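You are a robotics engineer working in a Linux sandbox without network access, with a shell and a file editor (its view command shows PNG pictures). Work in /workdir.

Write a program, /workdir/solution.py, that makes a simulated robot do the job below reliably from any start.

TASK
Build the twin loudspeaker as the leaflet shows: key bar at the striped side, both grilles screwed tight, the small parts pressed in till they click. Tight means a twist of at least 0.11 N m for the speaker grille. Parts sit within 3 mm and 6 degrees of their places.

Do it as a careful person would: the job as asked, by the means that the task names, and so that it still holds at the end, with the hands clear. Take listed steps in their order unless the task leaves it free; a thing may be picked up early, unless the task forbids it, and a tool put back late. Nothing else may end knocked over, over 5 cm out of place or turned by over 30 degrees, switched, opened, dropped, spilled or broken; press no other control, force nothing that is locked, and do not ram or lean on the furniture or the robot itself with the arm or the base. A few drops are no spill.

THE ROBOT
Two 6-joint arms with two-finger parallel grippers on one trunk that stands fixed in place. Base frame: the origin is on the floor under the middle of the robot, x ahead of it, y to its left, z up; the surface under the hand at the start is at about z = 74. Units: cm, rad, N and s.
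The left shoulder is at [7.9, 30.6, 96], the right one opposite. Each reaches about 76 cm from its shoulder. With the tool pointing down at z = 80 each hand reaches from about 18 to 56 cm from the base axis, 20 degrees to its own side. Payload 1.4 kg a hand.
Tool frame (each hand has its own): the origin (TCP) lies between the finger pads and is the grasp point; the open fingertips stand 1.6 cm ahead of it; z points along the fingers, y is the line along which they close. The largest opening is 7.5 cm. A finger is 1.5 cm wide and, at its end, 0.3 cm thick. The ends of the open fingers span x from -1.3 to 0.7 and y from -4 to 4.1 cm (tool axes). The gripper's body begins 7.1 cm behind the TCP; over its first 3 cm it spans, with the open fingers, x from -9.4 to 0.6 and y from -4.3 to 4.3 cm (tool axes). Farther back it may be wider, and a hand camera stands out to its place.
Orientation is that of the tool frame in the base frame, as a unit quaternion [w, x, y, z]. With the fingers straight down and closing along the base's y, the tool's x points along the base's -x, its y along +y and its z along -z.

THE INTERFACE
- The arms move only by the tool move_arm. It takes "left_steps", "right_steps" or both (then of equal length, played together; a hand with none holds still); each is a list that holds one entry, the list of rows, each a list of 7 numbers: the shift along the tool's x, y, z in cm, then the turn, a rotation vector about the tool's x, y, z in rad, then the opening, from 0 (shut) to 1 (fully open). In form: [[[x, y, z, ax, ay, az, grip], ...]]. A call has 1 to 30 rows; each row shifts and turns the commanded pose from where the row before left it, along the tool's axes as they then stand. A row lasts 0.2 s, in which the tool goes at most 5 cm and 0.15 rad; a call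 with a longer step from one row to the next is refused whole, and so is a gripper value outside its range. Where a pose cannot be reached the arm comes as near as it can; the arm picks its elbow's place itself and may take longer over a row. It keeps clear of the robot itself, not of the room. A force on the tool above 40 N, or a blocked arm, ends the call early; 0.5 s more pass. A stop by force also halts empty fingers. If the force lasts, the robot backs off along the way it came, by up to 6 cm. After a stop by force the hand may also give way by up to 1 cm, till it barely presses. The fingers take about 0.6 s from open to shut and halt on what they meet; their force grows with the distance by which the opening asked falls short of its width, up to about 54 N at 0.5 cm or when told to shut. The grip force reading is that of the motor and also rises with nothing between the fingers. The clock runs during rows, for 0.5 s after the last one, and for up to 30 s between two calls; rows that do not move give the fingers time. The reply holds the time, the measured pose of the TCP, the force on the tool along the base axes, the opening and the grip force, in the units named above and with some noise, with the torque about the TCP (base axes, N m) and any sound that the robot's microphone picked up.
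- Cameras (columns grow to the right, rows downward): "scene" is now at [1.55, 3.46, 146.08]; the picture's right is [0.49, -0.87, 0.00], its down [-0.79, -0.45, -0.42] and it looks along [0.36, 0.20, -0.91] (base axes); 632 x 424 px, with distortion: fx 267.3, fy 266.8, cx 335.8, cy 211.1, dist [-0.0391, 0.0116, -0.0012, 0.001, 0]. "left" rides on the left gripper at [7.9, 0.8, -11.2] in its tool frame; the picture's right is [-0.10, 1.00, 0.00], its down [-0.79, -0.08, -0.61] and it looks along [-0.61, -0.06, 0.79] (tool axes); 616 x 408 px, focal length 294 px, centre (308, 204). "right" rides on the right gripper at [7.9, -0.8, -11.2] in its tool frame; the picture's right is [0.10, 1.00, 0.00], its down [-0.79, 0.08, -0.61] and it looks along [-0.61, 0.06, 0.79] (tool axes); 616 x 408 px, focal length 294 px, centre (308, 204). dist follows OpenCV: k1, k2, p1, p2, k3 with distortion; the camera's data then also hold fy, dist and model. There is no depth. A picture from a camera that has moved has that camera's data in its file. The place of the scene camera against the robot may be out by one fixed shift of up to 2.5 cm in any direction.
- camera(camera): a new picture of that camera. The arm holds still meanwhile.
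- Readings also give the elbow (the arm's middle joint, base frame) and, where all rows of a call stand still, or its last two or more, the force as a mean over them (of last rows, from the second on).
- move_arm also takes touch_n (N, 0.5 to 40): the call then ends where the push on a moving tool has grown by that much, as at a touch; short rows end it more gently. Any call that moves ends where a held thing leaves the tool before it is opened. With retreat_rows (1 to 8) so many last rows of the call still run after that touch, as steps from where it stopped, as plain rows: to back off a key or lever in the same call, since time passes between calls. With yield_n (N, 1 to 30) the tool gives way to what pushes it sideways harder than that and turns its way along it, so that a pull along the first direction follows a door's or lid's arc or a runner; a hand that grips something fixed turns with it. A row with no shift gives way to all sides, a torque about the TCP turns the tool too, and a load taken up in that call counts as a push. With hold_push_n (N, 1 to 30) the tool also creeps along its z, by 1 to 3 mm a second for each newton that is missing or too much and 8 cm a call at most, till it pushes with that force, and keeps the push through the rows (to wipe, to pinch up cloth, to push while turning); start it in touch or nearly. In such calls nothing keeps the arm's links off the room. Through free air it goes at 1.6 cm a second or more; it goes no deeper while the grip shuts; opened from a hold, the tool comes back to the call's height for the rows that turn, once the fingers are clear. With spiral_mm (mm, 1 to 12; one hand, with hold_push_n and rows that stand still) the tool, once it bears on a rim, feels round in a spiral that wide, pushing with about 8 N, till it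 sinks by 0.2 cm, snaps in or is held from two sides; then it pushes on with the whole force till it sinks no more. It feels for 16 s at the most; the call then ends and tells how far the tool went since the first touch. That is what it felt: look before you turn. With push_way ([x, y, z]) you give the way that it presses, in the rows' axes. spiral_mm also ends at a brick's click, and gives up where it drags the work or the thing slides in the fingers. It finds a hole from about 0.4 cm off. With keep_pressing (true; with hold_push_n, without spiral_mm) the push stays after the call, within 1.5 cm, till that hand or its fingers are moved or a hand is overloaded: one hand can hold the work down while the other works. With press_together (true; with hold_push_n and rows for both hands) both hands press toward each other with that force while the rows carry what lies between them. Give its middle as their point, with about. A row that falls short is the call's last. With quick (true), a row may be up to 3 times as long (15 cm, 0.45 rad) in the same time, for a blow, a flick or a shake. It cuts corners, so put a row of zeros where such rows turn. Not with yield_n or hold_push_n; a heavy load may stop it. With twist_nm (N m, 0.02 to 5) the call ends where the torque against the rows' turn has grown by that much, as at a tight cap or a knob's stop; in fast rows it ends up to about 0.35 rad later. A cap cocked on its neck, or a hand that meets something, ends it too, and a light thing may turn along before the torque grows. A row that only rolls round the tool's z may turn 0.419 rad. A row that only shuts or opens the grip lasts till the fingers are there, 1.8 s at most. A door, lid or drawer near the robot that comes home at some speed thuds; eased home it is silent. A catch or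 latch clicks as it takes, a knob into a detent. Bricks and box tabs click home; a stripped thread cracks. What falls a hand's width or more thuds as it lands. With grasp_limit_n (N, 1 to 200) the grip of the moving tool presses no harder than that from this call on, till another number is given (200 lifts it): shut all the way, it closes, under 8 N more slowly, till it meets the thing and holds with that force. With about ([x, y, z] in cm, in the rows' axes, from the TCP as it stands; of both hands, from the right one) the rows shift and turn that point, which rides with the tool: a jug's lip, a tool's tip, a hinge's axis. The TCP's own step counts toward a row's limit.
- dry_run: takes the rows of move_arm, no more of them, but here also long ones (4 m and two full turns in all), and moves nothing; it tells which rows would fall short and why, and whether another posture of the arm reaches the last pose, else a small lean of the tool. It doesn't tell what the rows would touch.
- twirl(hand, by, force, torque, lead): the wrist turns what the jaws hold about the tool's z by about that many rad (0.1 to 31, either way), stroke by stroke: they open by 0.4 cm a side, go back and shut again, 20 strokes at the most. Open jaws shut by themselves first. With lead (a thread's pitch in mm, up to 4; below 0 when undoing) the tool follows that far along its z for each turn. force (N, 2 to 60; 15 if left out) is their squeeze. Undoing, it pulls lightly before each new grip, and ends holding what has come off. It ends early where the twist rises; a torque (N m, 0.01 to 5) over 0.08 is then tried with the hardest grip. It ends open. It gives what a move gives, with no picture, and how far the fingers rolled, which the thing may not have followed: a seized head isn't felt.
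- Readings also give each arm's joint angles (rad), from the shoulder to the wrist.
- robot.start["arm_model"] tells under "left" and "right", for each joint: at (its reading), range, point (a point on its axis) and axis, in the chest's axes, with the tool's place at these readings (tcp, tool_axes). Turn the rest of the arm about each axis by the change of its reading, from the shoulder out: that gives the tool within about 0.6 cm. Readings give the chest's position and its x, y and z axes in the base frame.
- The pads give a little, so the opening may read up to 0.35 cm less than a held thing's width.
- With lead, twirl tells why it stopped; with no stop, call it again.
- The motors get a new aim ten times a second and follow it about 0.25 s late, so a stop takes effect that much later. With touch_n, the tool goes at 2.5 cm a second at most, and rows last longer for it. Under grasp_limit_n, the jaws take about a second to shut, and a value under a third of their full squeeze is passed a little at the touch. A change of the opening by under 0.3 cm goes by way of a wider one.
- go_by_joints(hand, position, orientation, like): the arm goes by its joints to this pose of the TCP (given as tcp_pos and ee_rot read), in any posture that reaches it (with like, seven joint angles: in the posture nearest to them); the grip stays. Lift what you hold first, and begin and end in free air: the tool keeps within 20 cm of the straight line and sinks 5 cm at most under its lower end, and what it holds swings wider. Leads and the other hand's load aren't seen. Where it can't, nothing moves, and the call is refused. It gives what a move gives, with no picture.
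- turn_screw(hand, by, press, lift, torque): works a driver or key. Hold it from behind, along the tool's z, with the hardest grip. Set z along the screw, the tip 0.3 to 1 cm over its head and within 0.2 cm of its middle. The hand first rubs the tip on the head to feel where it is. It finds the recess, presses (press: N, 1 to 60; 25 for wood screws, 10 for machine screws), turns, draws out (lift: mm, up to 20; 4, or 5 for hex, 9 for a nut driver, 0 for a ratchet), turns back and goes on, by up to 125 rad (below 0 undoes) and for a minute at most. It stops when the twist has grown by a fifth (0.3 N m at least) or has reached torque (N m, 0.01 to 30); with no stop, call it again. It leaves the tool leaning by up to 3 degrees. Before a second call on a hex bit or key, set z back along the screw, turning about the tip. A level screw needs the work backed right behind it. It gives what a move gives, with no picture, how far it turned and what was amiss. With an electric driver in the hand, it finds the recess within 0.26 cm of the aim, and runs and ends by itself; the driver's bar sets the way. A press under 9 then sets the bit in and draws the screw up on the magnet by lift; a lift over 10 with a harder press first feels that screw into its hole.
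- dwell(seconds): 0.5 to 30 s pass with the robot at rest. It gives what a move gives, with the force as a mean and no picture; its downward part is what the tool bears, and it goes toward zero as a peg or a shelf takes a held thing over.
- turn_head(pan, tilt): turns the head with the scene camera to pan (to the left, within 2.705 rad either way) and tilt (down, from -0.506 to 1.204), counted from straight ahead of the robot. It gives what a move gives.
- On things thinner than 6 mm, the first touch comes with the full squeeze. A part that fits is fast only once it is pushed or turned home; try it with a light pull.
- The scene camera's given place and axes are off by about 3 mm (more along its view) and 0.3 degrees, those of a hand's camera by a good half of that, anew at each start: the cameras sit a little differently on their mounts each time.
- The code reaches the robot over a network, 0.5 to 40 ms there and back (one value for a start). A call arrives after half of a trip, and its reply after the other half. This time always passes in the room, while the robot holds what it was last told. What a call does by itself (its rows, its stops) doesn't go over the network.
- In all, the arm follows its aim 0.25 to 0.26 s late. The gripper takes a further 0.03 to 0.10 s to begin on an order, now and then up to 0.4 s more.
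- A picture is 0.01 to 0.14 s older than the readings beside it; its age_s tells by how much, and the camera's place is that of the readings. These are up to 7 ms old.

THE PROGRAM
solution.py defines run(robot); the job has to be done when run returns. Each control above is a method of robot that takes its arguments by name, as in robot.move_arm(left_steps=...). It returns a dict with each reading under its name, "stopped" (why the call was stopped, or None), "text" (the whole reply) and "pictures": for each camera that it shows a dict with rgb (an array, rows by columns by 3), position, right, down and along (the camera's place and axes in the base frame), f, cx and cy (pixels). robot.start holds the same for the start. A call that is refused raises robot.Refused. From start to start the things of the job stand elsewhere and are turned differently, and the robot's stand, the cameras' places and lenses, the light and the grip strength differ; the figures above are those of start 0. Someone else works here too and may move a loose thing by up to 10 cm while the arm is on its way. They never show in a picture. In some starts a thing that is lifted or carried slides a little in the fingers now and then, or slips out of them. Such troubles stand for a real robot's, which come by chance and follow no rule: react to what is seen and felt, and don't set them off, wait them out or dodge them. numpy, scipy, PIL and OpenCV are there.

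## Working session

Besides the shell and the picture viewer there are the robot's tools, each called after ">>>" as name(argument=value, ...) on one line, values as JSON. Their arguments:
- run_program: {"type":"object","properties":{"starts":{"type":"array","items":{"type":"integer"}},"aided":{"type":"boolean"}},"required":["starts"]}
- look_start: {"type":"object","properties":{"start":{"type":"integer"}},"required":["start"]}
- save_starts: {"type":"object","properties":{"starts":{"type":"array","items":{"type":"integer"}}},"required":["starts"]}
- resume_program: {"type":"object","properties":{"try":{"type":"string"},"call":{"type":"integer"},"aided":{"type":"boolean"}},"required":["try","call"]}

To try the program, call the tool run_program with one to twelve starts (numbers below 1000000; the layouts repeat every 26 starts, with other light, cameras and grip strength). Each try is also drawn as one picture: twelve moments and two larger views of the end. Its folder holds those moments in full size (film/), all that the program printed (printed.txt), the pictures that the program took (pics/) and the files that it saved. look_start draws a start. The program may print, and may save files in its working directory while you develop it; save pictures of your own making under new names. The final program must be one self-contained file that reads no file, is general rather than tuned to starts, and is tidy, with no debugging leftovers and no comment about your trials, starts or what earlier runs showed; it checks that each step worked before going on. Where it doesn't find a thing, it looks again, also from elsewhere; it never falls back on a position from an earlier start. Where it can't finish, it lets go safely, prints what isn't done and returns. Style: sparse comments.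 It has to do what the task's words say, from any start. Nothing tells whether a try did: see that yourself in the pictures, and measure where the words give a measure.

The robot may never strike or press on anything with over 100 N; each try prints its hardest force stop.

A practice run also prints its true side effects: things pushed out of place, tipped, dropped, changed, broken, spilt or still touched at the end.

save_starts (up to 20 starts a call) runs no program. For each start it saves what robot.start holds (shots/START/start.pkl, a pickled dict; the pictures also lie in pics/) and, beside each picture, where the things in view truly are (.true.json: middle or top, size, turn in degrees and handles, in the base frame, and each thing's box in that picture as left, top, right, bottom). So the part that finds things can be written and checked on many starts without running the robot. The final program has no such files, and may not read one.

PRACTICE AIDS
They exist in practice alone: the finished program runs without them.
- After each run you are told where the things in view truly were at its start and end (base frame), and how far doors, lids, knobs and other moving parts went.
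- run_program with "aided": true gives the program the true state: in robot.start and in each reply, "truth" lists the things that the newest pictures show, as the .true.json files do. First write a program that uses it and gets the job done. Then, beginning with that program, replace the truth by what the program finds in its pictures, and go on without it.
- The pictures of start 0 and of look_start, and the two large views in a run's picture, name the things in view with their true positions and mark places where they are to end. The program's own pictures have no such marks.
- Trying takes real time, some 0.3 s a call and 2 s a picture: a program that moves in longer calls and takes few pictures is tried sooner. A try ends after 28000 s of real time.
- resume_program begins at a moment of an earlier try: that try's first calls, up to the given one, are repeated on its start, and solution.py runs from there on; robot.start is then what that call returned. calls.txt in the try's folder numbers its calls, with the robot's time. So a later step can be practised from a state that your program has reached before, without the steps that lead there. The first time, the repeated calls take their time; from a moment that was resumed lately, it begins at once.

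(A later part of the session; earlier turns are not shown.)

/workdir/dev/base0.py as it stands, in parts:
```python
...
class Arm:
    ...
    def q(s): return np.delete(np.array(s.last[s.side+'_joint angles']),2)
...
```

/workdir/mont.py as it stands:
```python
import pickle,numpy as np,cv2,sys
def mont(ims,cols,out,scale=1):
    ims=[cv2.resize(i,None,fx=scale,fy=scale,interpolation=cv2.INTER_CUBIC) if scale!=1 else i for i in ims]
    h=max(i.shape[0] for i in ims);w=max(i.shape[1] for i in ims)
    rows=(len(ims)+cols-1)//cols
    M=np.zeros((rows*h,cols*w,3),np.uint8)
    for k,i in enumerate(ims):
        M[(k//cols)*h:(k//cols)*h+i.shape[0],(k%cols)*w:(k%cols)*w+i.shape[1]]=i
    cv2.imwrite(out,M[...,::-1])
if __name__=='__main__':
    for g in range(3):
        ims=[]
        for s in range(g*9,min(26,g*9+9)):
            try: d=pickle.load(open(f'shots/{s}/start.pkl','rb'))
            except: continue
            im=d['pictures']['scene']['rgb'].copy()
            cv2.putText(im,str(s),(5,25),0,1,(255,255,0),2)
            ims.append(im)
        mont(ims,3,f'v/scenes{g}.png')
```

```bash
cd /workdir; head -24 runs/007_start19/printed.txt; python3 - <<'E'
import pickle,numpy as np,cv2
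from mont import mont
o,log=pickle.load(open('runs/007_start19/out.pkl','rb'))
ims=[]
for i,(n,s,r) in enumerate(o):
    im=r['pictures'][s]['rgb'].copy()
    im=(255*(im/255.)**0.7).astype(np.uint8)
    if n=='side' and s=='left': im=im[::-1,::-1].copy()
    cv2.putText(im,f'{i} {n} {s} {r.get(s+"_gripper_width")}',(5,20),0,.7,(255,255,0),2);ims.append(im)
print(o[0][2].keys())
mont([ims[i] for i in (1,5,9,10,12,14)],3,'v/a.png')
E
```

```text
0.0 [ 0.05 -0.71  0.71  0.14 -0.22 -0.12] [-3.7, -3.0, -0.2]
0.2 [ 0.17 -0.48  0.65  0.14 -0.1  -0.12] [-0.5, 1.1, 0.5]
0.4 [ 0.28 -0.37  0.65  0.14  0.3  -0.06] [-3.1, -2.0, 0.0]
0.6 [ 0.45 -0.31  0.83  0.14  0.41  0.17] [0.2, 0.4, 1.9]
0.8 [0.57 0.03 0.71 0.54 0.53 0.28] [0.1, -1.1, 1.1]
1.0 [0.97 0.21 1.06 0.65 0.93 0.57] [0.9, -1.0, 1.7]
1.2 [0.97 0.32 1.34 0.65 0.93 0.74] [2.1, 0.5, 2.2]
1.4 [1.2  0.89 1.51 1.46 1.21 0.97] [-0.7, -1.6, 1.1]
1.6 [1.37 1.01 1.86 1.63 1.21 0.97] [-4.1, -4.4, -0.3]
1.8 [1.49 1.01 1.91 1.57 1.62 1.54] [-0.9, -0.9, 0.4]
2.0 [1.77 1.24 2.14 1.63 1.62 1.54] [0.1, -0.4, 0.6]
2.2 [2.06 1.29 2.32 1.86 1.9  1.77] [3.1, 1.3, 0.7]
2.4 [2.4  1.52 2.32 2.03 2.19 1.94] [2.0, -0.5, 2.0]
2.4 [2.4  1.52 2.32 2.03 2.19 1.94] [0.3, -0.3, 1.2]
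2.2 [2.17 1.64 2.32 2.03 2.19 1.94] [-2.5, -1.7, 0.5]
2.0 [2.17 1.64 2.26 2.03 2.19 1.94] [-2.4, -1.9, 0.7]
1.8 [2.   1.64 2.14 1.86 2.02 1.83] [-2.3, -2.2, 0.1]
1.6 [1.77 1.64 1.74 1.63 1.9  1.77] [-4.2, -3.8, 0.1]
1.4 [1.6  1.52 1.74 1.46 1.5  1.54] [2.9, 2.3, -1.3]
1.2 [1.49 1.64 1.63 1.34 1.39 1.49] [-1.0, 0.5, -0.8]
1.0 [1.2  1.52 1.34 0.82 1.39 1.37] [2.6, 2.0, -1.5]
0.8 [0.8  1.29 1.23 0.82 0.99 1.08] [-3.2, -2.2, -1.5]
0.6 [0.86 1.24 1.06 0.54 0.93 0.74] [0.5, 2.1, -0.9]
0.4 [0.68 0.89 0.94 0.25 0.93 0.68] [1.9, 0.8, -1.0]
dict_keys(['stopped', 'text', 'taken', 'pictures'])
```

View /workdir/v/a.png

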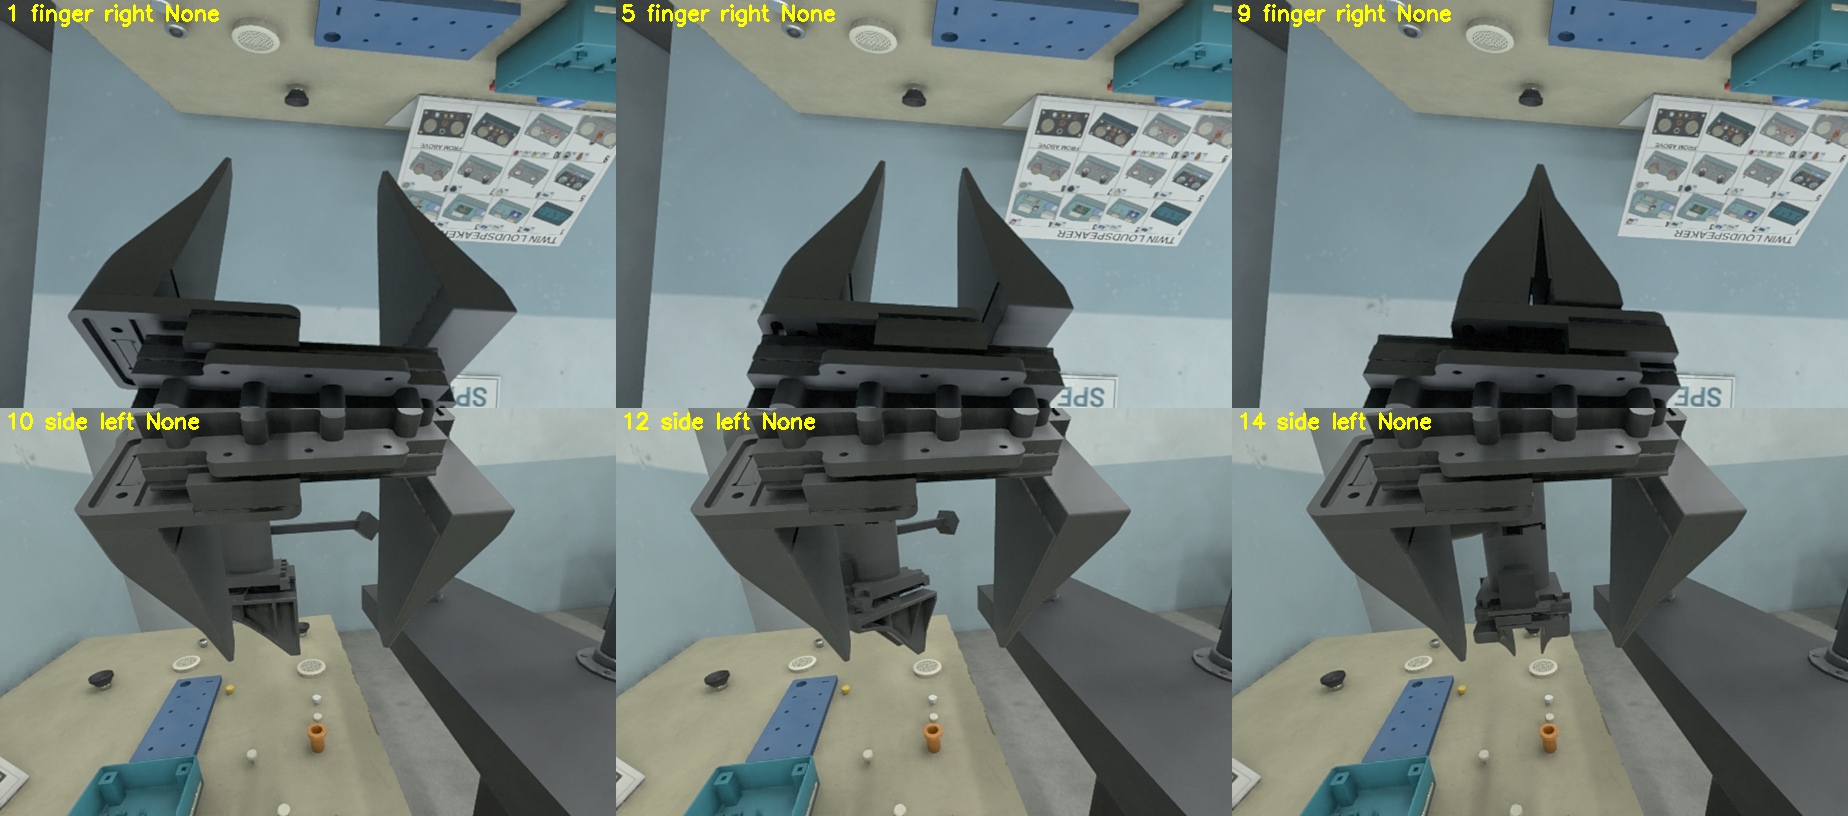

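```bash
cd /workdir; python3 - <<'E'
import pickle,numpy as np,cv2
from mont import mont
o,log=pickle.load(open('runs/007_start19/out.pkl','rb'))
def grid(im,x0,y0,x1,y1,k,st=20):
    c=cv2.resize((255*(im[y0:y1,x0:x1]/255.)**0.7).astype(np.uint8),None,fx=k,fy=k,interpolation=cv2.INTER_CUBIC)
    for x in range((x0//st+1)*st,x1,st):
        X=int((x-x0+.5)*k);cv2.line(c,(X,0),(X,8),(255,255,0));cv2.putText(c,str(x),(X-12,20),0,.35,(255,255,0))
        for y in range((y0//st+1)*st,y1,st): cv2.circle(c,(X,int((y-y0+.5)*k)),1,(255,0,0),-1)
    for y in range((y0//st+1)*st,y1,st):
        Y=int((y-y0+.5)*k);cv2.putText(c,str(y),(0,Y+4),0,.35,(255,255,0))
    return c
import inspect
open('grid.py','w').write('import cv2,numpy as np\n'+'''
def grid(im,x0,y0,x1,y1,k,st=20,gam=0.7):
    c=cv2.resize((255*(im[y0:y1,x0:x1]/255.)**gam).astype(np.uint8),None,fx=k,fy=k,interpolation=cv2.INTER_CUBIC)
    for x in range((x0//st+1)*st,x1,st):
        X=int((x-x0+.5)*k);cv2.line(c,(X,0),(X,8),(255,255,0));cv2.putText(c,str(x),(X-12,20),0,.35,(255,255,0))
        for y in range((y0//st+1)*st,y1,st): cv2.circle(c,(X,int((y-y0+.5)*k)),1,(255,0,0),-1)
    for y in range((y0//st+1)*st,y1,st):
        Y=int((y-y0+.5)*k);cv2.putText(c,str(y),(0,Y+4),0,.35,(255,255,0))
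    return c
''')
a=[grid(o[i][2]['pictures']['right']['rgb'],60,140,540,408,2) for i in (1,9)]
a.append(grid(o[10][2]['pictures']['left']['rgb'],230,140,400,300,4,10))
o2=pickle.load(open('runs/006_start0/out.pkl','rb'))
a.append(grid(o2[26][2]['pictures']['left']['rgb'],100,0,500,200,2.4))
mont(a,2,'v/a.png')
E
```

```text
(no output)
```

View /workdir/v/a.png

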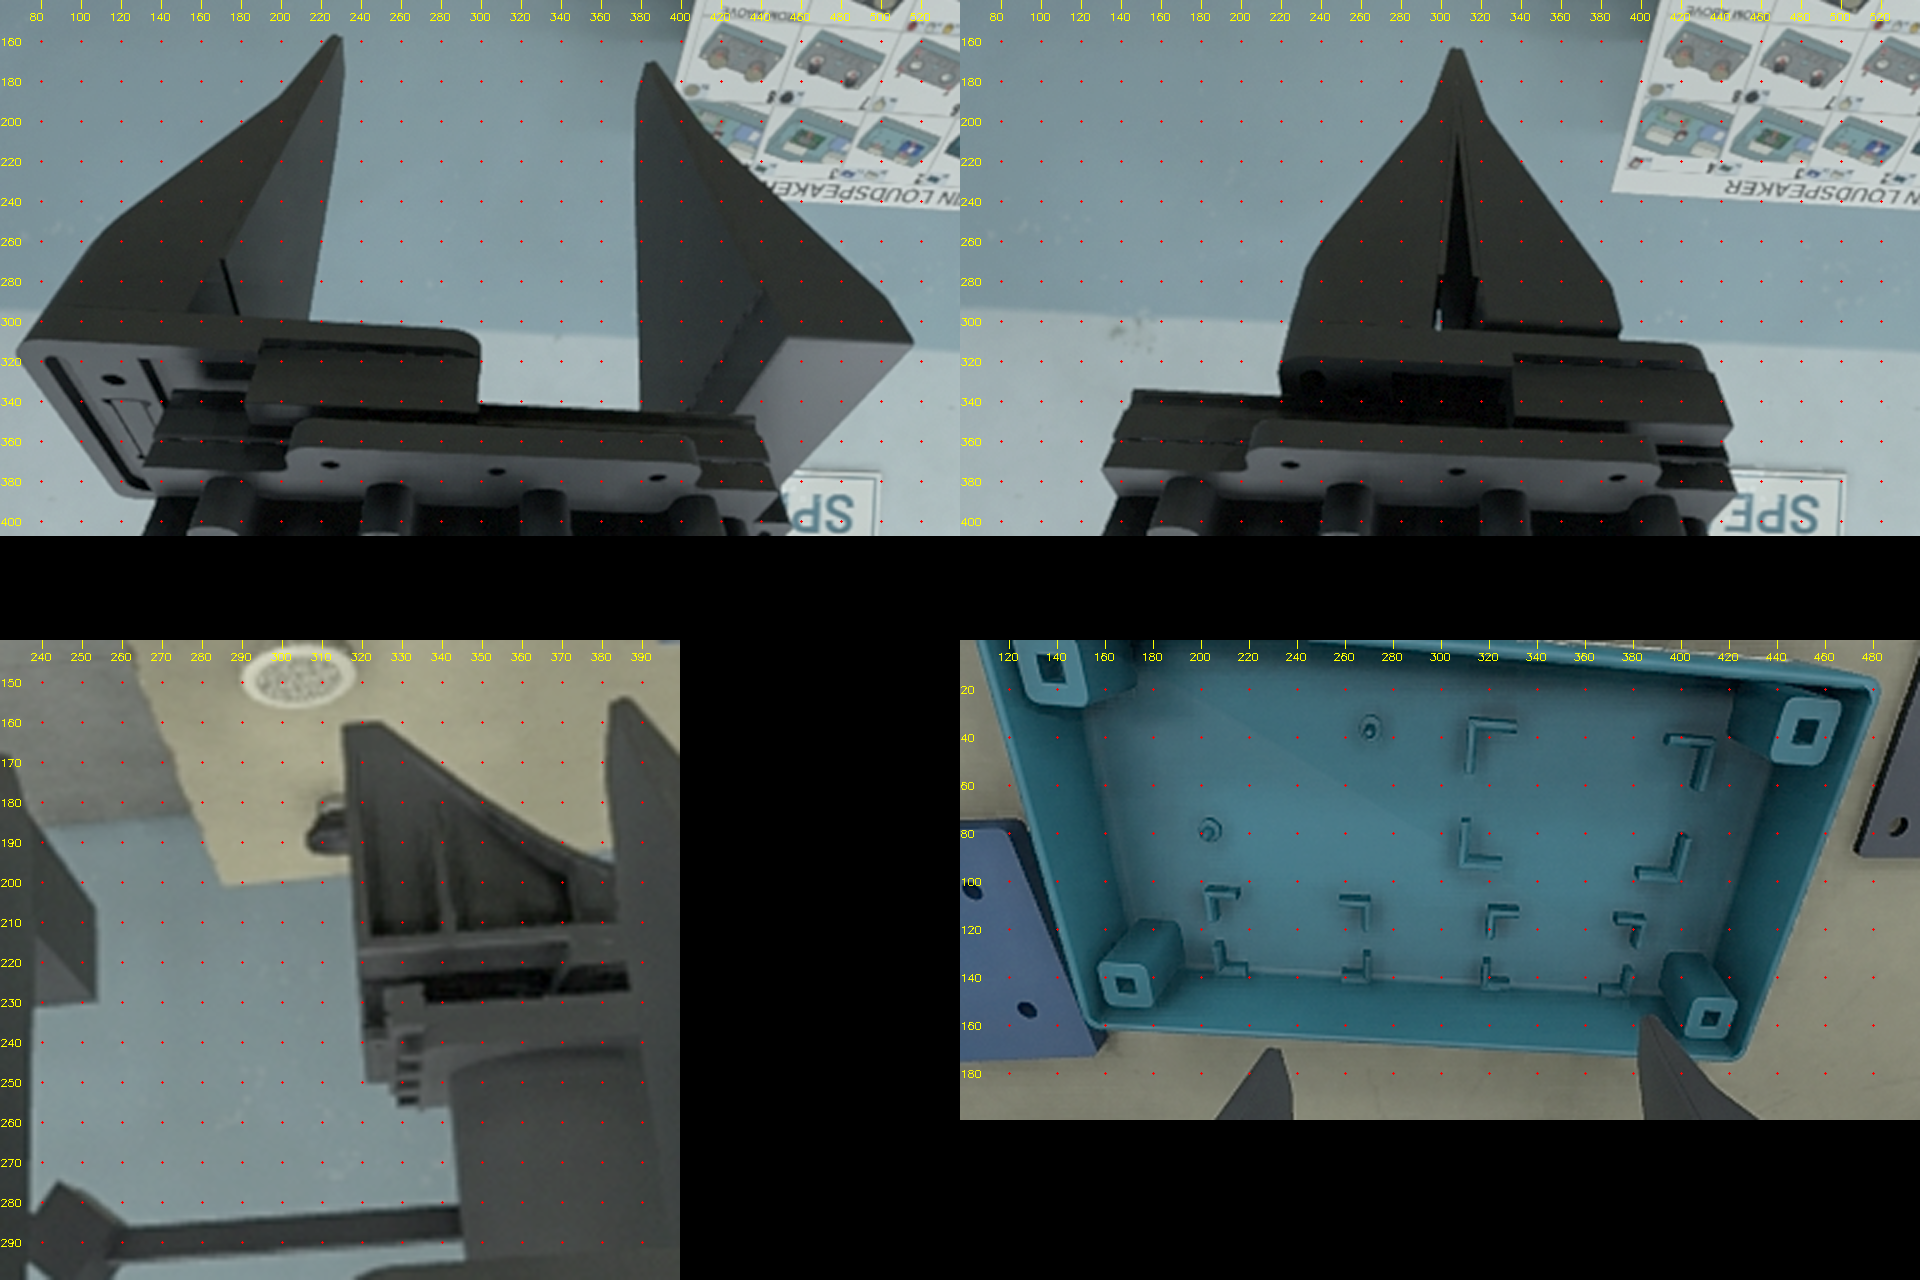

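```bash
cd /workdir; mkdir -p src; cat > src/a_geom.py <<'E'
import numpy as np
import cv2
from scipy import ndimage
from scipy.optimize import least_squares, linear_sum_assignment
from scipy.spatial.transform import Rotation

PI = np.pi
SIDES = {"left": -1, "right": 1}
DOWN = np.diag([-1.0, 1.0, -1.0])
UP = np.array([0.0, 0.0, 1.0])
TABLE = 74.0


# ---------------------------------------------------------------- geometry

def rx(a):
    c, s = np.cos(a), np.sin(a)
    return np.array([[1, 0, 0], [0, c, -s], [0, s, c]])


def ry(a):
    c, s = np.cos(a), np.sin(a)
    return np.array([[c, 0, s], [0, 1, 0], [-s, 0, c]])


def rz(a):
    c, s = np.cos(a), np.sin(a)
    return np.array([[c, -s, 0], [s, c, 0], [0, 0, 1]])


def rotm(v):
    return cv2.Rodrigues(np.asarray(v, float))[0]


def rotv(R):
    return Rotation.from_matrix(R).as_rotvec()


def wrap(a, period=2 * PI):
    return (a + period / 2) % period - period / 2


def norm(v, axis=-1):
    return np.linalg.norm(v, axis=axis)


def unit(v):
    v = np.asarray(v, float)
    return v / np.maximum(norm(v), 1e-9)[..., None]


def skew(v):
    return np.array([[0, -v[2], v[1]], [v[2], 0, -v[0]], [-v[1], v[0], 0]])


class Pose:
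    def __init__(self, p=(0, 0, 0), R=None):
        self.p = np.array(p, float)
        self.R = np.eye(3) if R is None else np.array(R, float)

    def __matmul__(self, o):
        return Pose(self.p + self.R @ o.p, self.R @ o.R)

    def __call__(self, pts):
        return np.asarray(pts, float) @ self.R.T + self.p

    @property
    def inv(self):
        return Pose(-self.R.T @ self.p, self.R.T)

    @property
    def yaw(self):
        return np.arctan2(self.R[1, 0] - self.R[0, 1], self.R[0, 0] + self.R[1, 1])

    @property
    def tilt(self):
        return np.arccos(np.clip(self.R[2, 2], -1, 1))

    def shifted(self, d):
        return Pose(self.p + d, self.R)

    def nudged(self, x):
        """Shift by x[:3] and turn by x[3:] about its own origin, both in the parent's axes."""
        return Pose(self.p + x[:3], rotm(x[3:]) @ self.R)

    def minus(self, o):
        return np.r_[self.p - o.p, rotv(self.R @ o.R.T)]


def flat(x, y, yaw=0.0, z=TABLE):
    return Pose([x, y, z], rz(yaw))


# ---------------------------------------------------------------- kinematics

Q_LO = np.array([-2.583, -1.536, 0.035, -1.536, 0.035, -2.059])
Q_HI = np.array([3.019, 2.059, 3.054, 1.536, 3.107, 2.059])
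WRIST_TCP = np.array([4.4, 0.0, 16.63])
UPPER, FORE, BEND = 26.4, np.hypot(6, 24.5), np.arctan2(6, 24.5)


def shoulder(side):
    return np.array([6.0, -30.0 * SIDES[side], 96.0])


def chain(side, q):
    """Joint points, joint axes and the tool's pose."""
    s = SIDES[side]
    A = rz(s * q[0])
    p1 = shoulder(side)
    p2 = p1 + 2 * A[:, 0]
    p3 = p2 + UPPER * (A @ ry(q[1]))[:, 2]
    p4 = p3 + A @ ry(q[1] + q[2]) @ [-6, 0, 24.5]
    B = A @ ry(q[1] + q[2] + q[3])
    w = p4 + 7.4 * B[:, 2]
    R = B @ rx(s * (q[4] - PI / 2)) @ rz(s * q[5])
    axes = [s * UP, A[:, 1], A[:, 1], A[:, 1], s * B[:, 0], s * R[:, 2]]
    return np.array([p1, p2, p3, p4, w, w]), np.array(axes), Pose(w + R @ WRIST_TCP, R)


def fk(side, q):
    return chain(side, q)[2]


def jacobian(side, q):
    pts, axes, tool = chain(side, q)
    return np.vstack([np.cross(axes, tool.p - pts).T, axes.T])


def ik(side, pose):
    s = SIDES[side]
    w = pose.p - pose.R @ WRIST_TCP - shoulder(side)
    a = np.arctan2(w[1], w[0])
    M = rz(-a) @ pose.R
    pitch = np.arctan2(M[0, 2], M[2, 2]) % (2 * PI)
    r, z = np.hypot(w[0], w[1]) - 2 - 7.4 * np.sin(pitch), w[2] - 7.4 * np.cos(pitch)
    c = (r * r + z * z - UPPER ** 2 - FORE ** 2) / (2 * UPPER * FORE)
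    if abs(c) > 1:
        return None
    e = np.arccos(c)
    q2 = np.arctan2(r, z) - np.arctan2(FORE * np.sin(e), UPPER + FORE * c)
    return np.array([s * a, q2, e + BEND, pitch - q2 - e - BEND,
                     PI / 2 + s * np.arcsin(np.clip(-M[1, 2], -1, 1)), s * np.arctan2(M[1, 0], M[1, 1])])


def cam_mount(side):
    s = SIDES[side]
    along = unit([-0.609, 0.06 * s, 0.791])
    right = np.array([0.0975 * s, 0.995, 0.0])
    right = unit(right - along * (along @ right))
    return Pose([7.92, -0.75 * s, -11.22], np.c_[right, np.cross(along, right), along])
E
cat > src/b_track.py <<'E'


# ---------------------------------------------------------------- shapes and edge tracking

class Shape:
    """Solids that hide things and sampled edges, in a part's own frame."""

    def __init__(self, gap=0.25):
        self.gap = gap
        self.boxes, self.drums, self.cones = [], [], []
        self.P, self.T, self.W = np.zeros((0, 3)), np.zeros((0, 3)), np.zeros(0)

    def add(self, P, T, w):
        self.P, self.T, self.W = np.r_[self.P, P], np.r_[self.T, T], np.r_[self.W, np.full(len(P), w)]

    def line(self, a, b, w=1.0, trim=0.06):
        a, b = np.array(a, float), np.array(b, float)
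        d, t = norm(b - a) - 2 * trim, unit(b - a)
        n = max(1, int(round(d / self.gap)))
        self.add(a + t * (trim + (np.arange(n)[:, None] + 0.5) * d / n), np.tile(t, (n, 1)), w)

    def loop(self, xy, z, w=1.0, trim=0.06):
        for a, b in zip(xy, xy[1:] + xy[:1]):
            self.line([*a, z], [*b, z], w, trim)

    def rect(self, x, y, hx, hy, z, w=1.0, trim=0.06):
        self.loop([(x - hx, y - hy), (x + hx, y - hy), (x + hx, y + hy), (x - hx, y + hy)], z, w, trim)

    def ring(self, x, y, r, z, w=1.0):
        n = max(12, int(round(2 * PI * r / self.gap)))
        a = (np.arange(n) + 0.5) * 2 * PI / n
        self.add(np.c_[x + r * np.cos(a), y + r * np.sin(a), np.full(n, z)],
                 np.c_[-np.sin(a), np.cos(a), np.zeros(n)], w)

    def solid(self, x, y, hx, hy, z0, z1, holes=()):
        self.boxes.append((np.array([x - hx, y - hy, z0]), np.array([x + hx, y + hy, z1]), holes))

    def block(self, x, y, hx, hy, z0, z1, w=(1, 1, 1), trim=0.06, holes=()):
        """A box with its top, upright and bottom edges weighted by w."""
        self.solid(x, y, hx, hy, z0, z1, holes)
        if w[0]:
            self.rect(x, y, hx, hy, z1, w[0], trim)
        if w[1]:
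            for a, b in ((1, 1), (1, -1), (-1, 1), (-1, -1)):
                self.line([x + a * hx, y + b * hy, z0], [x + a * hx, y + b * hy, z1], w[1])
        if w[2]:
            self.rect(x, y, hx, hy, z0, w[2], trim)

    def drum(self, x, y, r, z0, z1, w=(1, 1, 1), bore=0.0):
        self.drums.append((x, y, r, z0, z1, bore))
        if w[0]:
            self.ring(x, y, r, z1, w[0])
        if w[1]:
            self.cones.append((x, y, r, z0, r, z1, w[1]))
        if w[2]:
            self.ring(x, y, r, z0, w[2])

    def edges(self, eye):
        """All edge samples, with the outlines of round bodies as seen from eye."""
        P, T, W = [self.P], [self.T], [self.W]
        for x, y, r0, z0, r1, z1, w in self.cones:
            d = np.hypot(eye[0] - x, eye[1] - y)
            c = (r0 * (z1 - z0) + (r1 - r0) * (eye[2] - z0)) / max(d * (z1 - z0), 1e-6)
            if abs(c) < 0.95:
                n = max(2, int(round(np.hypot(z1 - z0, r1 - r0) / self.gap)))
                u = ((np.arange(n) + 0.5) / n)[:, None]
                for s in (1, -1):
                    a = np.arctan2(eye[1] - y, eye[0] - x) + s * np.arccos(c)
                    lo = np.array([x + r0 * np.cos(a), y + r0 * np.sin(a), z0])
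                    hi = np.array([x + r1 * np.cos(a), y + r1 * np.sin(a), z1])
                    P.append(lo + u * (hi - lo))
                    T.append(np.tile(unit(hi - lo), (n, 1)))
                    W.append(np.full(n, w))
        return np.concatenate(P), np.concatenate(T), np.concatenate(W)

    def hides(self, P, eye, grow=-0.012):
        """Which of the points P lie behind a solid, seen from eye."""
        D = eye - P
        D = np.where(np.abs(D) < 1e-9, 1e-9, D)
        out = np.zeros(len(P), bool)

        def inside(t, x, y, r):
            return np.hypot(P[:, 0] + t * D[:, 0] - x, P[:, 1] + t * D[:, 1] - y) < r

        for lo, hi, holes in self.boxes:
            a, b = (lo - grow - P) / D, (hi + grow - P) / D
            t0, t1 = np.maximum(np.minimum(a, b).max(1), 0), np.minimum(np.maximum(a, b).min(1), 1)
            hit = t0 < t1
            for x, y, r in holes:
                hit &= ~(inside(t0, x, y, r - grow) & inside(t1, x, y, r - grow))
            out |= hit
        dd = D[:, 0] ** 2 + D[:, 1] ** 2
        for x, y, r, z0, z1, bore in self.drums:
            ox, oy = P[:, 0] - x, P[:, 1] - y
            mid = -(ox * D[:, 0] + oy * D[:, 1]) / dd
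            half = np.sqrt(np.maximum(mid ** 2 - (ox ** 2 + oy ** 2 - (r + grow) ** 2) / dd, 0))
            a, b = (z0 - grow - P[:, 2]) / D[:, 2], (z1 + grow - P[:, 2]) / D[:, 2]
            t0 = np.maximum(np.maximum(mid - half, np.minimum(a, b)), 0)
            t1 = np.minimum(np.minimum(mid + half, np.maximum(a, b)), 1)
            hit = t0 < t1
            if bore:
                hit &= ~(inside(t0, x, y, bore - grow) & inside(t1, x, y, bore - grow))
            out |= hit
        return out


class View:
    """A picture, its lens, and the camera's pose as far as it is known."""

    def __init__(self, pic):
        self.rgb = np.ascontiguousarray(pic["rgb"])
        self.h, self.w = self.rgb.shape[:2]
        self.f = np.array([pic["f"], pic.get("fy", pic["f"])], float)
        self.c = np.array([pic["cx"], pic["cy"]], float) - 0.5
        self.dist = np.array(pic["dist"], float) if "dist" in pic else None
        U, _, V = np.linalg.svd(np.c_[pic["right"], pic["down"], pic["along"]])
        self.told = Pose(pic["position"], U @ V)
        self.cam = self.told
        self.blind = np.zeros((self.h, self.w), bool)
        soft = cv2.GaussianBlur(self.rgb.astype(np.float32), (0, 0), 0.6)
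        self.tone = 110 * np.log(1 + soft / 40)

    def lens(self, Q):
        x = Q[..., :2] / np.maximum(Q[..., 2:], 0.5)
        if self.dist is not None:
            k1, k2, p1, p2, k3 = self.dist
            r = np.minimum((x ** 2).sum(-1), 3.0)
            a, b = x[..., 0], x[..., 1]
            g = 1 + r * (k1 + r * (k2 + r * k3))
            x = np.stack([a * g + 2 * p1 * a * b + p2 * (r + 2 * a * a),
                          b * g + p1 * (r + 2 * b * b) + 2 * p2 * a * b], -1)
        return x * self.f + self.c

    def project(self, P):
        return self.lens(self.cam.inv(P))

    def ray(self, uv):
        x = (np.asarray(uv, float) - self.c) / self.f
        one = np.ones(x.shape[:-1] + (1,))
        y = x
        for _ in range(0 if self.dist is None else 6):
            y = y + x - (self.lens(np.concatenate([y, one], -1)) - self.c) / self.f
        return np.concatenate([y, one], -1) @ self.cam.R.T

    def at_height(self, uv, z):
        d = self.ray(uv)
        return self.cam.p + d * ((z - self.cam.p[2]) / np.minimum(d[..., 2:], -1e-3))

    def clear(self, uv, border=3):
        u, v = uv[..., 0], uv[..., 1]
        ok = (u > border) & (u < self.w - 1 - border) & (v > border) & (v < self.h - 1 - border)
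        return ok & ~self.blind[np.clip(np.rint(v), 0, self.h - 1).astype(int),
                                np.clip(np.rint(u), 0, self.w - 1).astype(int)]

    def sample(self, uv, img=None):
        uv = np.asarray(uv, np.float32)
        flat_uv = uv.reshape(-1, 2)
        pad = np.zeros((-len(flat_uv) % 512, 2), np.float32)
        grid = np.r_[flat_uv, pad].reshape(-1, 512, 2)
        img = self.tone if img is None else img
        out = cv2.remap(img, grid, None, cv2.INTER_LINEAR, borderMode=cv2.BORDER_REPLICATE)
        return out.reshape(-1, *img.shape[2:])[:len(flat_uv)].reshape(*uv.shape[:-1], *img.shape[2:])

    def outline(self, shape, pose, others=()):
        """The visible edge samples of a shape: points, pixels, pixel normals and weights."""
        eye = pose.inv(self.cam.p)
        P, T, W = shape.edges(eye)
        Q = self.cam.inv(pose(P))
        uv = self.lens(Q)
        k = np.flatnonzero(self.clear(uv) & (Q[:, 2] > 3))
        k = k[~shape.hides(P[k], eye)]
        for other, at, grow in others:
            k = k[~other.hides(at.inv(pose(P[k])), at.inv(self.cam.p), grow)]
        t = (self.project(pose(P[k] + 0.01 * T[k])) - uv[k]) * 100 * shape.gap
        return P[k], uv[k], unit(t)[:, ::-1] * [1, -1], W[k] * np.minimum(norm(t) / 3, 1)

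    def slopes(self, uv, n, reach):
        """Edge strength across each sample, at half-pixel steps."""
        s = np.arange(-reach - 0.5, reach + 0.75, 0.5)
        t = n[:, ::-1] * [1, -1]
        pts = uv[:, None, None] + s[None, :, None, None] * n[:, None, None] \
            + np.array([-1.0, 0, 1.0])[None, None, :, None] * t[:, None, None]
        prof = self.sample(pts).mean(2)
        g = norm(prof[:, 2:] - prof[:, :-2]) / np.sqrt(3)
        return s[1:-1], g * self.clear(pts[:, 1:-1, 1], 1)

    def snap(self, uv, n, reach):
        """Offset to the likeliest edge near each sample, and its strength."""
        s, g = self.slopes(uv, n, reach + 0.5)
        mid = g[:, 1:-1]
        peak = (mid >= g[:, :-2]) & (mid > g[:, 2:]) & (g[:, :-2] > 0) & (g[:, 2:] > 0)
        score = peak * mid / (mid + 8) * np.exp(-0.7 * (s[1:-1] / reach) ** 2)
        i, j = np.arange(len(uv)), score.argmax(1) + 1
        a, b, c = g[i, j - 1], g[i, j], g[i, j + 1]
        return s[j] + 0.25 * (a - c) / np.minimum(a - 2 * b + c, -1e-6), b * (score.max(1) > 0)

    def best_shift(self, uv, n, w, reach):
        """The picture shift that lays the samples best on edges, and its score."""
        if not hasattr(self, "bins"):
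            gx = cv2.Sobel(self.tone, cv2.CV_32F, 1, 0, scale=0.125)
            gy = cv2.Sobel(self.tone, cv2.CV_32F, 0, 1, scale=0.125)
            self.bins = []
            for a in np.arange(8) * PI / 8:
                c, s = float(np.cos(a)), float(np.sin(a))
                g = np.sqrt(np.maximum((gx * c + gy * s) ** 2 - (gy * c - gx * s) ** 2, 0).mean(2))
                g = g * g / (g * g + 9) * ~self.blind
                self.bins.append(cv2.GaussianBlur(g.astype(np.float32), (0, 0), 0.8))
            self.bins = np.pad(np.array(self.bins), ((0, 0), (80, 80), (80, 80)))
        r = int(min(reach, 79))
        b = np.rint(np.arctan2(n[:, 1], n[:, 0]) / (PI / 8)).astype(int) % 8
        total = np.zeros((2 * r + 1, 2 * r + 1), np.float32)
        for (u, v), k, wk in zip(np.rint(uv).astype(int) + 80, b, w):
            total += wk * self.bins[k, v - r:v + r + 1, u - r:u + r + 1]
        dv, du = np.unravel_index(total.argmax(), total.shape)
        return np.array([du - r, dv - r], float), total.max() / max(w.sum(), 1e-6)


class Fit:
    def __init__(self, pose, info, match, count):
        self.pose, self.info, self.match, self.count = pose, info, match, count

    def __repr__(self):
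        return "match %.2f of %d" % (self.match, self.count)


def prior_info(sigma):
    return np.diag(1 / np.asarray(sigma, float) ** 2)


def track(view, shape, start, info, others=(), reaches=(5, 3, 2, 1.5, 1.5), mean=None):
    """Refine a shape's pose in a view; info is the prior's information about mean."""
    pose, mean = start, mean or start
    H, match, total = np.zeros((6, 6)), 0.0, 0.0
    for reach in reaches:
        P, uv, n, w = view.outline(shape, pose, others)
        if len(P) < 6:
            return Fit(pose, np.zeros((6, 6)), 0.0, 0)
        d, g = view.snap(uv, n, reach)
        goal = ((uv + d[:, None] * n) * n).sum(1)
        sure = g * g / (g * g + 25)
        X = pose(P)
        dn = np.stack([((view.project(X + e * 0.01) - uv) * n).sum(1) * 100 for e in np.eye(3)], 1)
        J = np.c_[dn, np.cross(X - pose.p, dn)]
        scale = min(1.0, 60 / w.sum()) / 0.5 ** 2
        for width in (reach, 0.7 * reach, 0.5 * reach):
            r = goal - (view.project(pose(P)) * n).sum(1)
            k = scale * w * sure / (1 + (r / max(width, 0.6)) ** 2) ** 2
            H = J.T @ (J * k[:, None])
            pose = pose.nudged(np.linalg.solve(H + info, J.T @ (k * r) + info @ mean.minus(pose)))
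        r = goal - (view.project(pose(P)) * n).sum(1)
        total = w.sum()
        match = (w * g * g / (g * g + 4) * np.exp(-(r / 0.9) ** 2)).sum() / total
    return Fit(pose, H, match, total)


def seek(view, shape, start, info, reach, others=(), turns=(0.0,), reaches=(4, 3, 2, 1.5, 1.5)):
    """Like track, after a coarse search over picture shifts and turns about the vertical."""
    best = None
    for a in turns:
        pose = start.nudged([0, 0, 0, 0, 0, a])
        P, uv, n, w = view.outline(shape, pose, others)
        if len(P) >= 6:
            step = max(1, len(P) // 300)
            shift, score = view.best_shift(uv[::step], n[::step], w[::step], reach)
            if best is None or score > best[0]:
                best = (score, pose, pose(P), uv + shift, n)
    if best is None:
        return Fit(start, np.zeros((6, 6)), 0.0, 0)
    _, pose, X, goal, n = best
    mid = X.mean(0)
    at = view.project(mid)
    G = np.stack([(view.project(mid + e * 0.01) - at) * 100 for e in np.eye(3)], 1)
    J = np.c_[G, -G @ skew(mid - pose.p)]
    shift = (goal - view.project(X)).mean(0)
    pose = pose.nudged(np.linalg.solve(J.T @ J + info, J.T @ shift))
    return track(view, shape, pose, info, others, reaches, start)
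E
cat > lib.py <<'E'
import glob,pickle,time,sys
for _f in sorted(glob.glob('/workdir/src/*.py')): exec(compile(open(_f).read(),_f,'exec'))
from mont import mont
from grid import grid
np.set_printoptions(precision=2,suppress=True,linewidth=170)
def draw(view,items,k=2,box=None,gam=.7,flip=True):
    im=cv2.resize((255*(view.rgb/255.)**gam).astype(np.uint8),None,fx=k,fy=k,interpolation=cv2.INTER_CUBIC)
    for it in items:
        P,uv,n,w=view.outline(*it)
        for u in uv: cv2.circle(im,tuple(np.rint(((u+.5)*k-.5)*8).astype(int)),6,(255,60,0),-1,cv2.LINE_AA,3)
    if box is not None:
        x0,y0,x1,y1=[int(max(0,b)*k) for b in box];im=im[y0:y1,x0:x1]
    return im[::-1,::-1].copy() if flip else im
def rectify(view,pose,z,hx,hy,k=60,gam=.7,st=1):
    xs=np.arange(-hx,hx,1/k);ys=np.arange(hy,-hy,-1/k)
    X,Y=np.meshgrid(xs,ys);uv=view.project(pose(np.stack([X,Y,np.full_like(X,z)],-1)))
    im=cv2.remap((255*(view.rgb/255.)**gam).astype(np.uint8),uv.astype(np.float32),None,cv2.INTER_CUBIC)
    for x in np.arange(-int(hx),hx,st):
        for y in np.arange(-int(hy),hy,st):
            cv2.circle(im,(int(round((x+hx)*k)),int(round((hy-y)*k))),2 if x*y==0 else 1,(255,0,0),-1)
    return im
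E
python3 - <<'E'
from lib import *
o,log=pickle.load(open('runs/007_start19/out.pkl','rb'))
v=View(o[1][2]['pictures']['right']);v.cam=cam_mount('right')
def bp(uv,ax,val):
    d=v.ray(uv);return v.cam.p+d*(val-v.cam.p[ax])/d[ax]
print('closed, on x=.6')
for uv in ((304,163),(311,164),(293,195),(324,199),(242,257),(233,272),(225,300),(221,318),(378,272),(387,285),(390,305),(300,278),(318,278),(430,313),(446,352)): print(uv,bp(uv,0,.6))
print('open')
for uv in ((226,157),(230,158),(200,188),(120,247),(106,262),(69,311),(384,171),(388,170),(412,200),(503,288),(517,310),(455,309),(298,308),(170,268),(443,284)): print(uv,bp(uv,0,.6))
print('inner far edge')
for uv in ((231,162),(232,177),(227,220),(214,298)): print(uv,bp(uv,1,-3.75))
for uv in ((381,175),(377,190),(378,260),(380,343)): print(uv,bp(uv,1,3.75))
o2=pickle.load(open('runs/006_start0/out.pkl','rb'))
S=Shape();S.block(0,0,11.3,5.8,0,5,(1,1,.5),.4)
ims=[]
for i in range(26,34):
    v=View(o2[i][2]['pictures']['left']);v.blind[190:]=True
    p0=flat(40.6,34,np.radians(-96))
    f=seek(v,S,p0,prior_info([1,1,1,.1,.1,.1]),45,turns=np.radians([-6,-3,0,3,6]),reaches=(10,8,6,4,3,2,2))
    print(i,f,f.pose.minus(p0)*[1,1,1,57,57,57]);ims.append(draw(v,[(S,f.pose)],1,(0,0,616,260)))
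mont(ims,3,'v/a.png')
E
```

```text
closed, on x=.6
(304, 163) [ 0.6  -0.2   1.55]
(311, 164) [0.6  0.15 1.52]
(293, 195) [ 0.6  -0.64 -1.2 ]
(324, 199) [ 0.6   0.67 -1.31]
(242, 257) [ 0.6  -2.15 -4.79]
(233, 272) [ 0.6  -2.31 -5.41]
(225, 300) [ 0.6  -2.34 -6.4 ]
(221, 318) [ 0.6  -2.32 -6.94]
(378, 272) [ 0.6   2.27 -5.05]
(387, 285) [ 0.6   2.46 -5.54]
(390, 305) [ 0.6   2.39 -6.25]
(300, 278) [ 0.6  -0.26 -5.48]
(318, 278) [ 0.6   0.3  -5.44]
(430, 313) [ 0.6   3.53 -6.44]
(446, 352) [ 0.6   3.58 -7.55]
open
(226, 157) [ 0.6  -4.02  1.49]
(230, 158) [ 0.6  -3.81  1.42]
(200, 188) [ 0.6  -4.49 -1.23]
(120, 247) [ 0.6  -5.99 -4.71]
(106, 262) [ 0.6  -6.09 -5.34]
(69, 311) [ 0.6  -6.15 -6.97]
(384, 171) [0.6  3.83 1.44]
(388, 170) [0.6  4.07 1.58]
(412, 200) [ 0.6   4.6  -0.88]
(503, 288) [ 0.6   6.33 -5.38]
(517, 310) [ 0.6   6.33 -6.17]
(455, 309) [ 0.6   4.35 -6.26]
(298, 308) [ 0.6  -0.3  -6.52]
(170, 268) [ 0.6  -4.19 -5.41]
(443, 284) [ 0.6   4.32 -5.37]
inner far edge
(231, 162) [ 0.45 -3.75  1.31]
(232, 177) [-0.41 -3.75  1.3 ]
(227, 220) [-1.87 -3.75 -0.33]
(214, 298) [-3.63 -3.75 -3.54]
(381, 175) [0.34 3.75 1.47]
(377, 190) [-0.55  3.75  1.4 ]
(378, 260) [-2.65  3.75 -1.56]
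(380, 343) [-4.68  3.75 -4.64]
26 match 0.78 of 212 [-0.09 -0.49 -0.42 -2.9  -1.25  1.53]
27 match 0.73 of 237 [ 0.28 -0.48 -0.49 -1.76  1.42  1.96]
28 match 0.87 of 140 [-0.28 -0.24 -0.42 -0.64 -2.58  2.77]
29 match 0.86 of 127 [ 0.19 -0.2  -0.48  0.87  0.41  2.56]
30 match 0.93 of 100 [ 0.36 -0.03 -0.54 -0.98  0.99  2.44]
31 match 0.89 of 101 [-0.27 -0.02 -0.84 -2.14 -0.1   2.73]
32 match 0.97 of 93 [ 0.46 -0.03 -0.37 -1.03  1.37  2.71]
33 match 0.80 of 93 [-0.35  0.01 -0.86 -1.23 -1.46  2.48]
```

View /workdir/v/a.png

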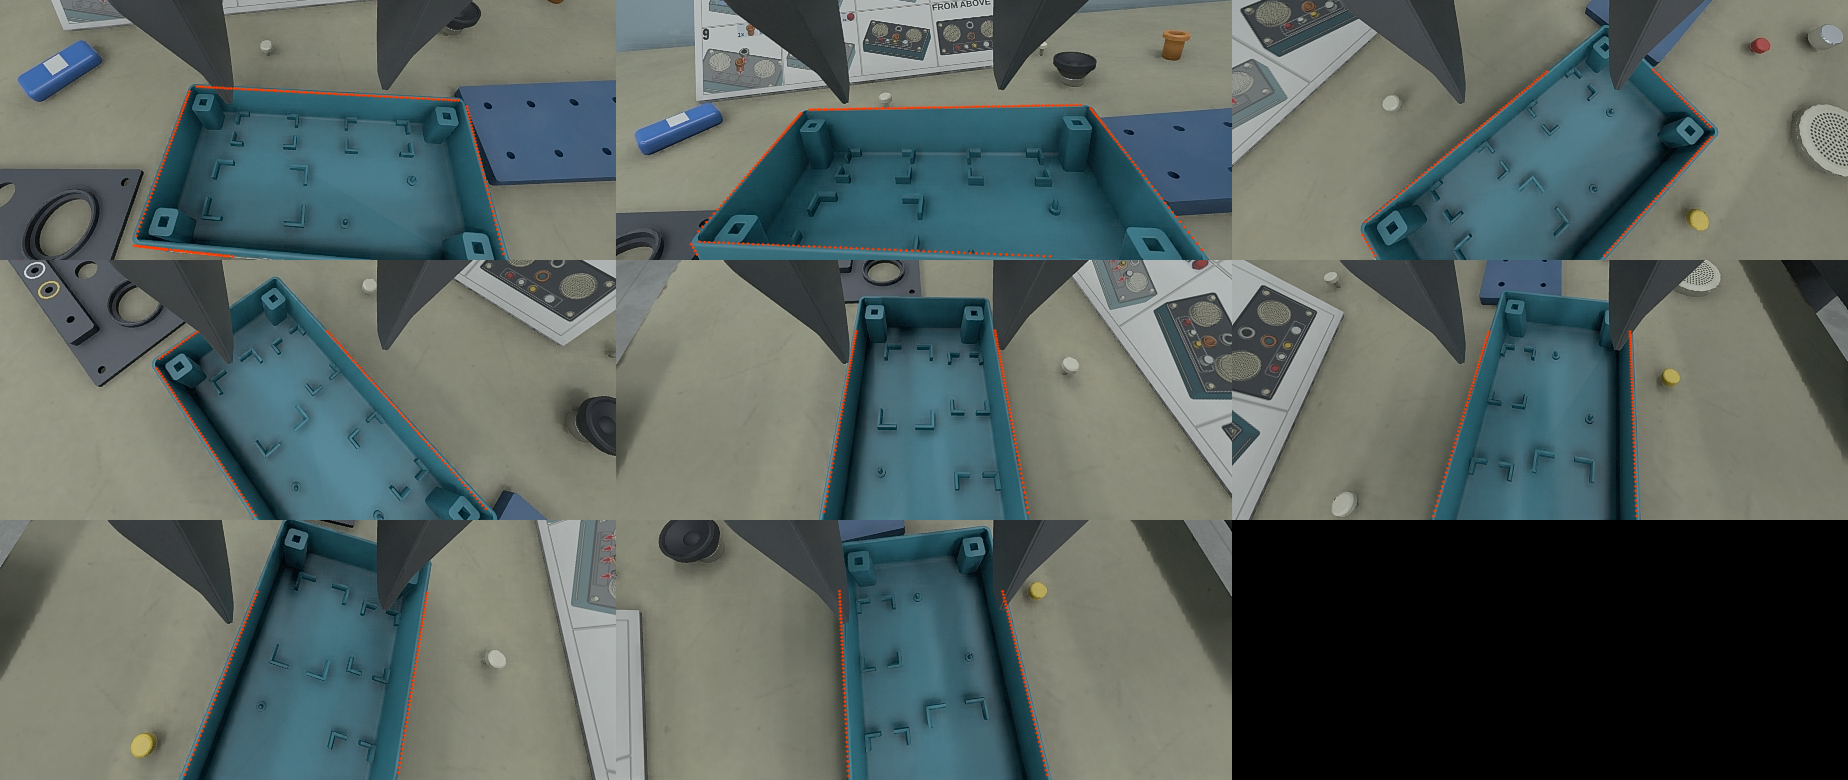

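```bash
cd /workdir; cat > src/c_hand.py <<'E'


def gripper_mask(view, mount, width):
    """The pixels of a hand camera that its own gripper covers."""
    mask = np.zeros((view.h, view.w), np.uint8)
    mask[288:] = 1
    tip = [(0.62, 0, 1.6), (0.62, 0.28, 1.6), (-0.55, 0, 1.55), (-0.55, 0.28, 1.55)]
    mid = [(0.62, 0, -1.2), (0.62, 0.78, -1.2), (-2.6, 0, -1.2)]
    root = [(0.62, 2.4, -4.8), (0.62, 2.65, -5.5), (0.62, 2.65, -7), (0.62, 0.3, -5.5), (-6, 0.1, -5.5)]
    for s in (1, -1):
        for part in (tip + mid, mid + root):
            pts = (np.array(part) + [0, width / 2, 0]) * [1, s, 1]
            cv2.fillConvexPoly(mask, cv2.convexHull(np.rint(view.lens(mount.inv(pts))).astype(np.int32)), 1)
    return cv2.dilate(mask, np.ones((5, 5), np.uint8)) > 0
E
python3 - <<'E'
from lib import *
o2=pickle.load(open('runs/006_start0/out.pkl','rb'))
S=Shape();S.block(0,0,11.3,5.8,0,5,(1,1,.5),.4)
ims=[]
for i in (26,29,30):
    v=View(o2[i][2]['pictures']['left']);v.blind=gripper_mask(v,cam_mount('left'),7.5)
    p0=flat(40.6,34,np.radians(-96))
    f=seek(v,S,p0,prior_info([1,1,1,.1,.1,.1]),45,turns=np.radians([-6,-3,0,3,6]),reaches=(10,8,6,4,3,2,2))
    print(i,f,f.pose.minus(p0)*[1,1,1,57,57,57],f.pose.inv(v.cam.p))
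    if i<30: ims+=[rectify(v,f.pose,.8,12,6,40),rectify(v,f.pose,4.6,12,6,40)]
mont(ims,2,'v/a.png')
E
```

```text
26 match 0.80 of 203 [-0.09 -0.49 -0.42 -2.89 -1.25  1.54] [ 1.02 -5.94 26.47]
29 match 0.86 of 165 [ 0.18 -0.22 -0.46  1.06  0.54  2.52] [-1.27 -0.82 26.9 ]
30 match 0.95 of 138 [ 0.43 -0.02 -0.54 -0.91 -0.24  2.38] [ 6.64 -0.14 25.  ]
```

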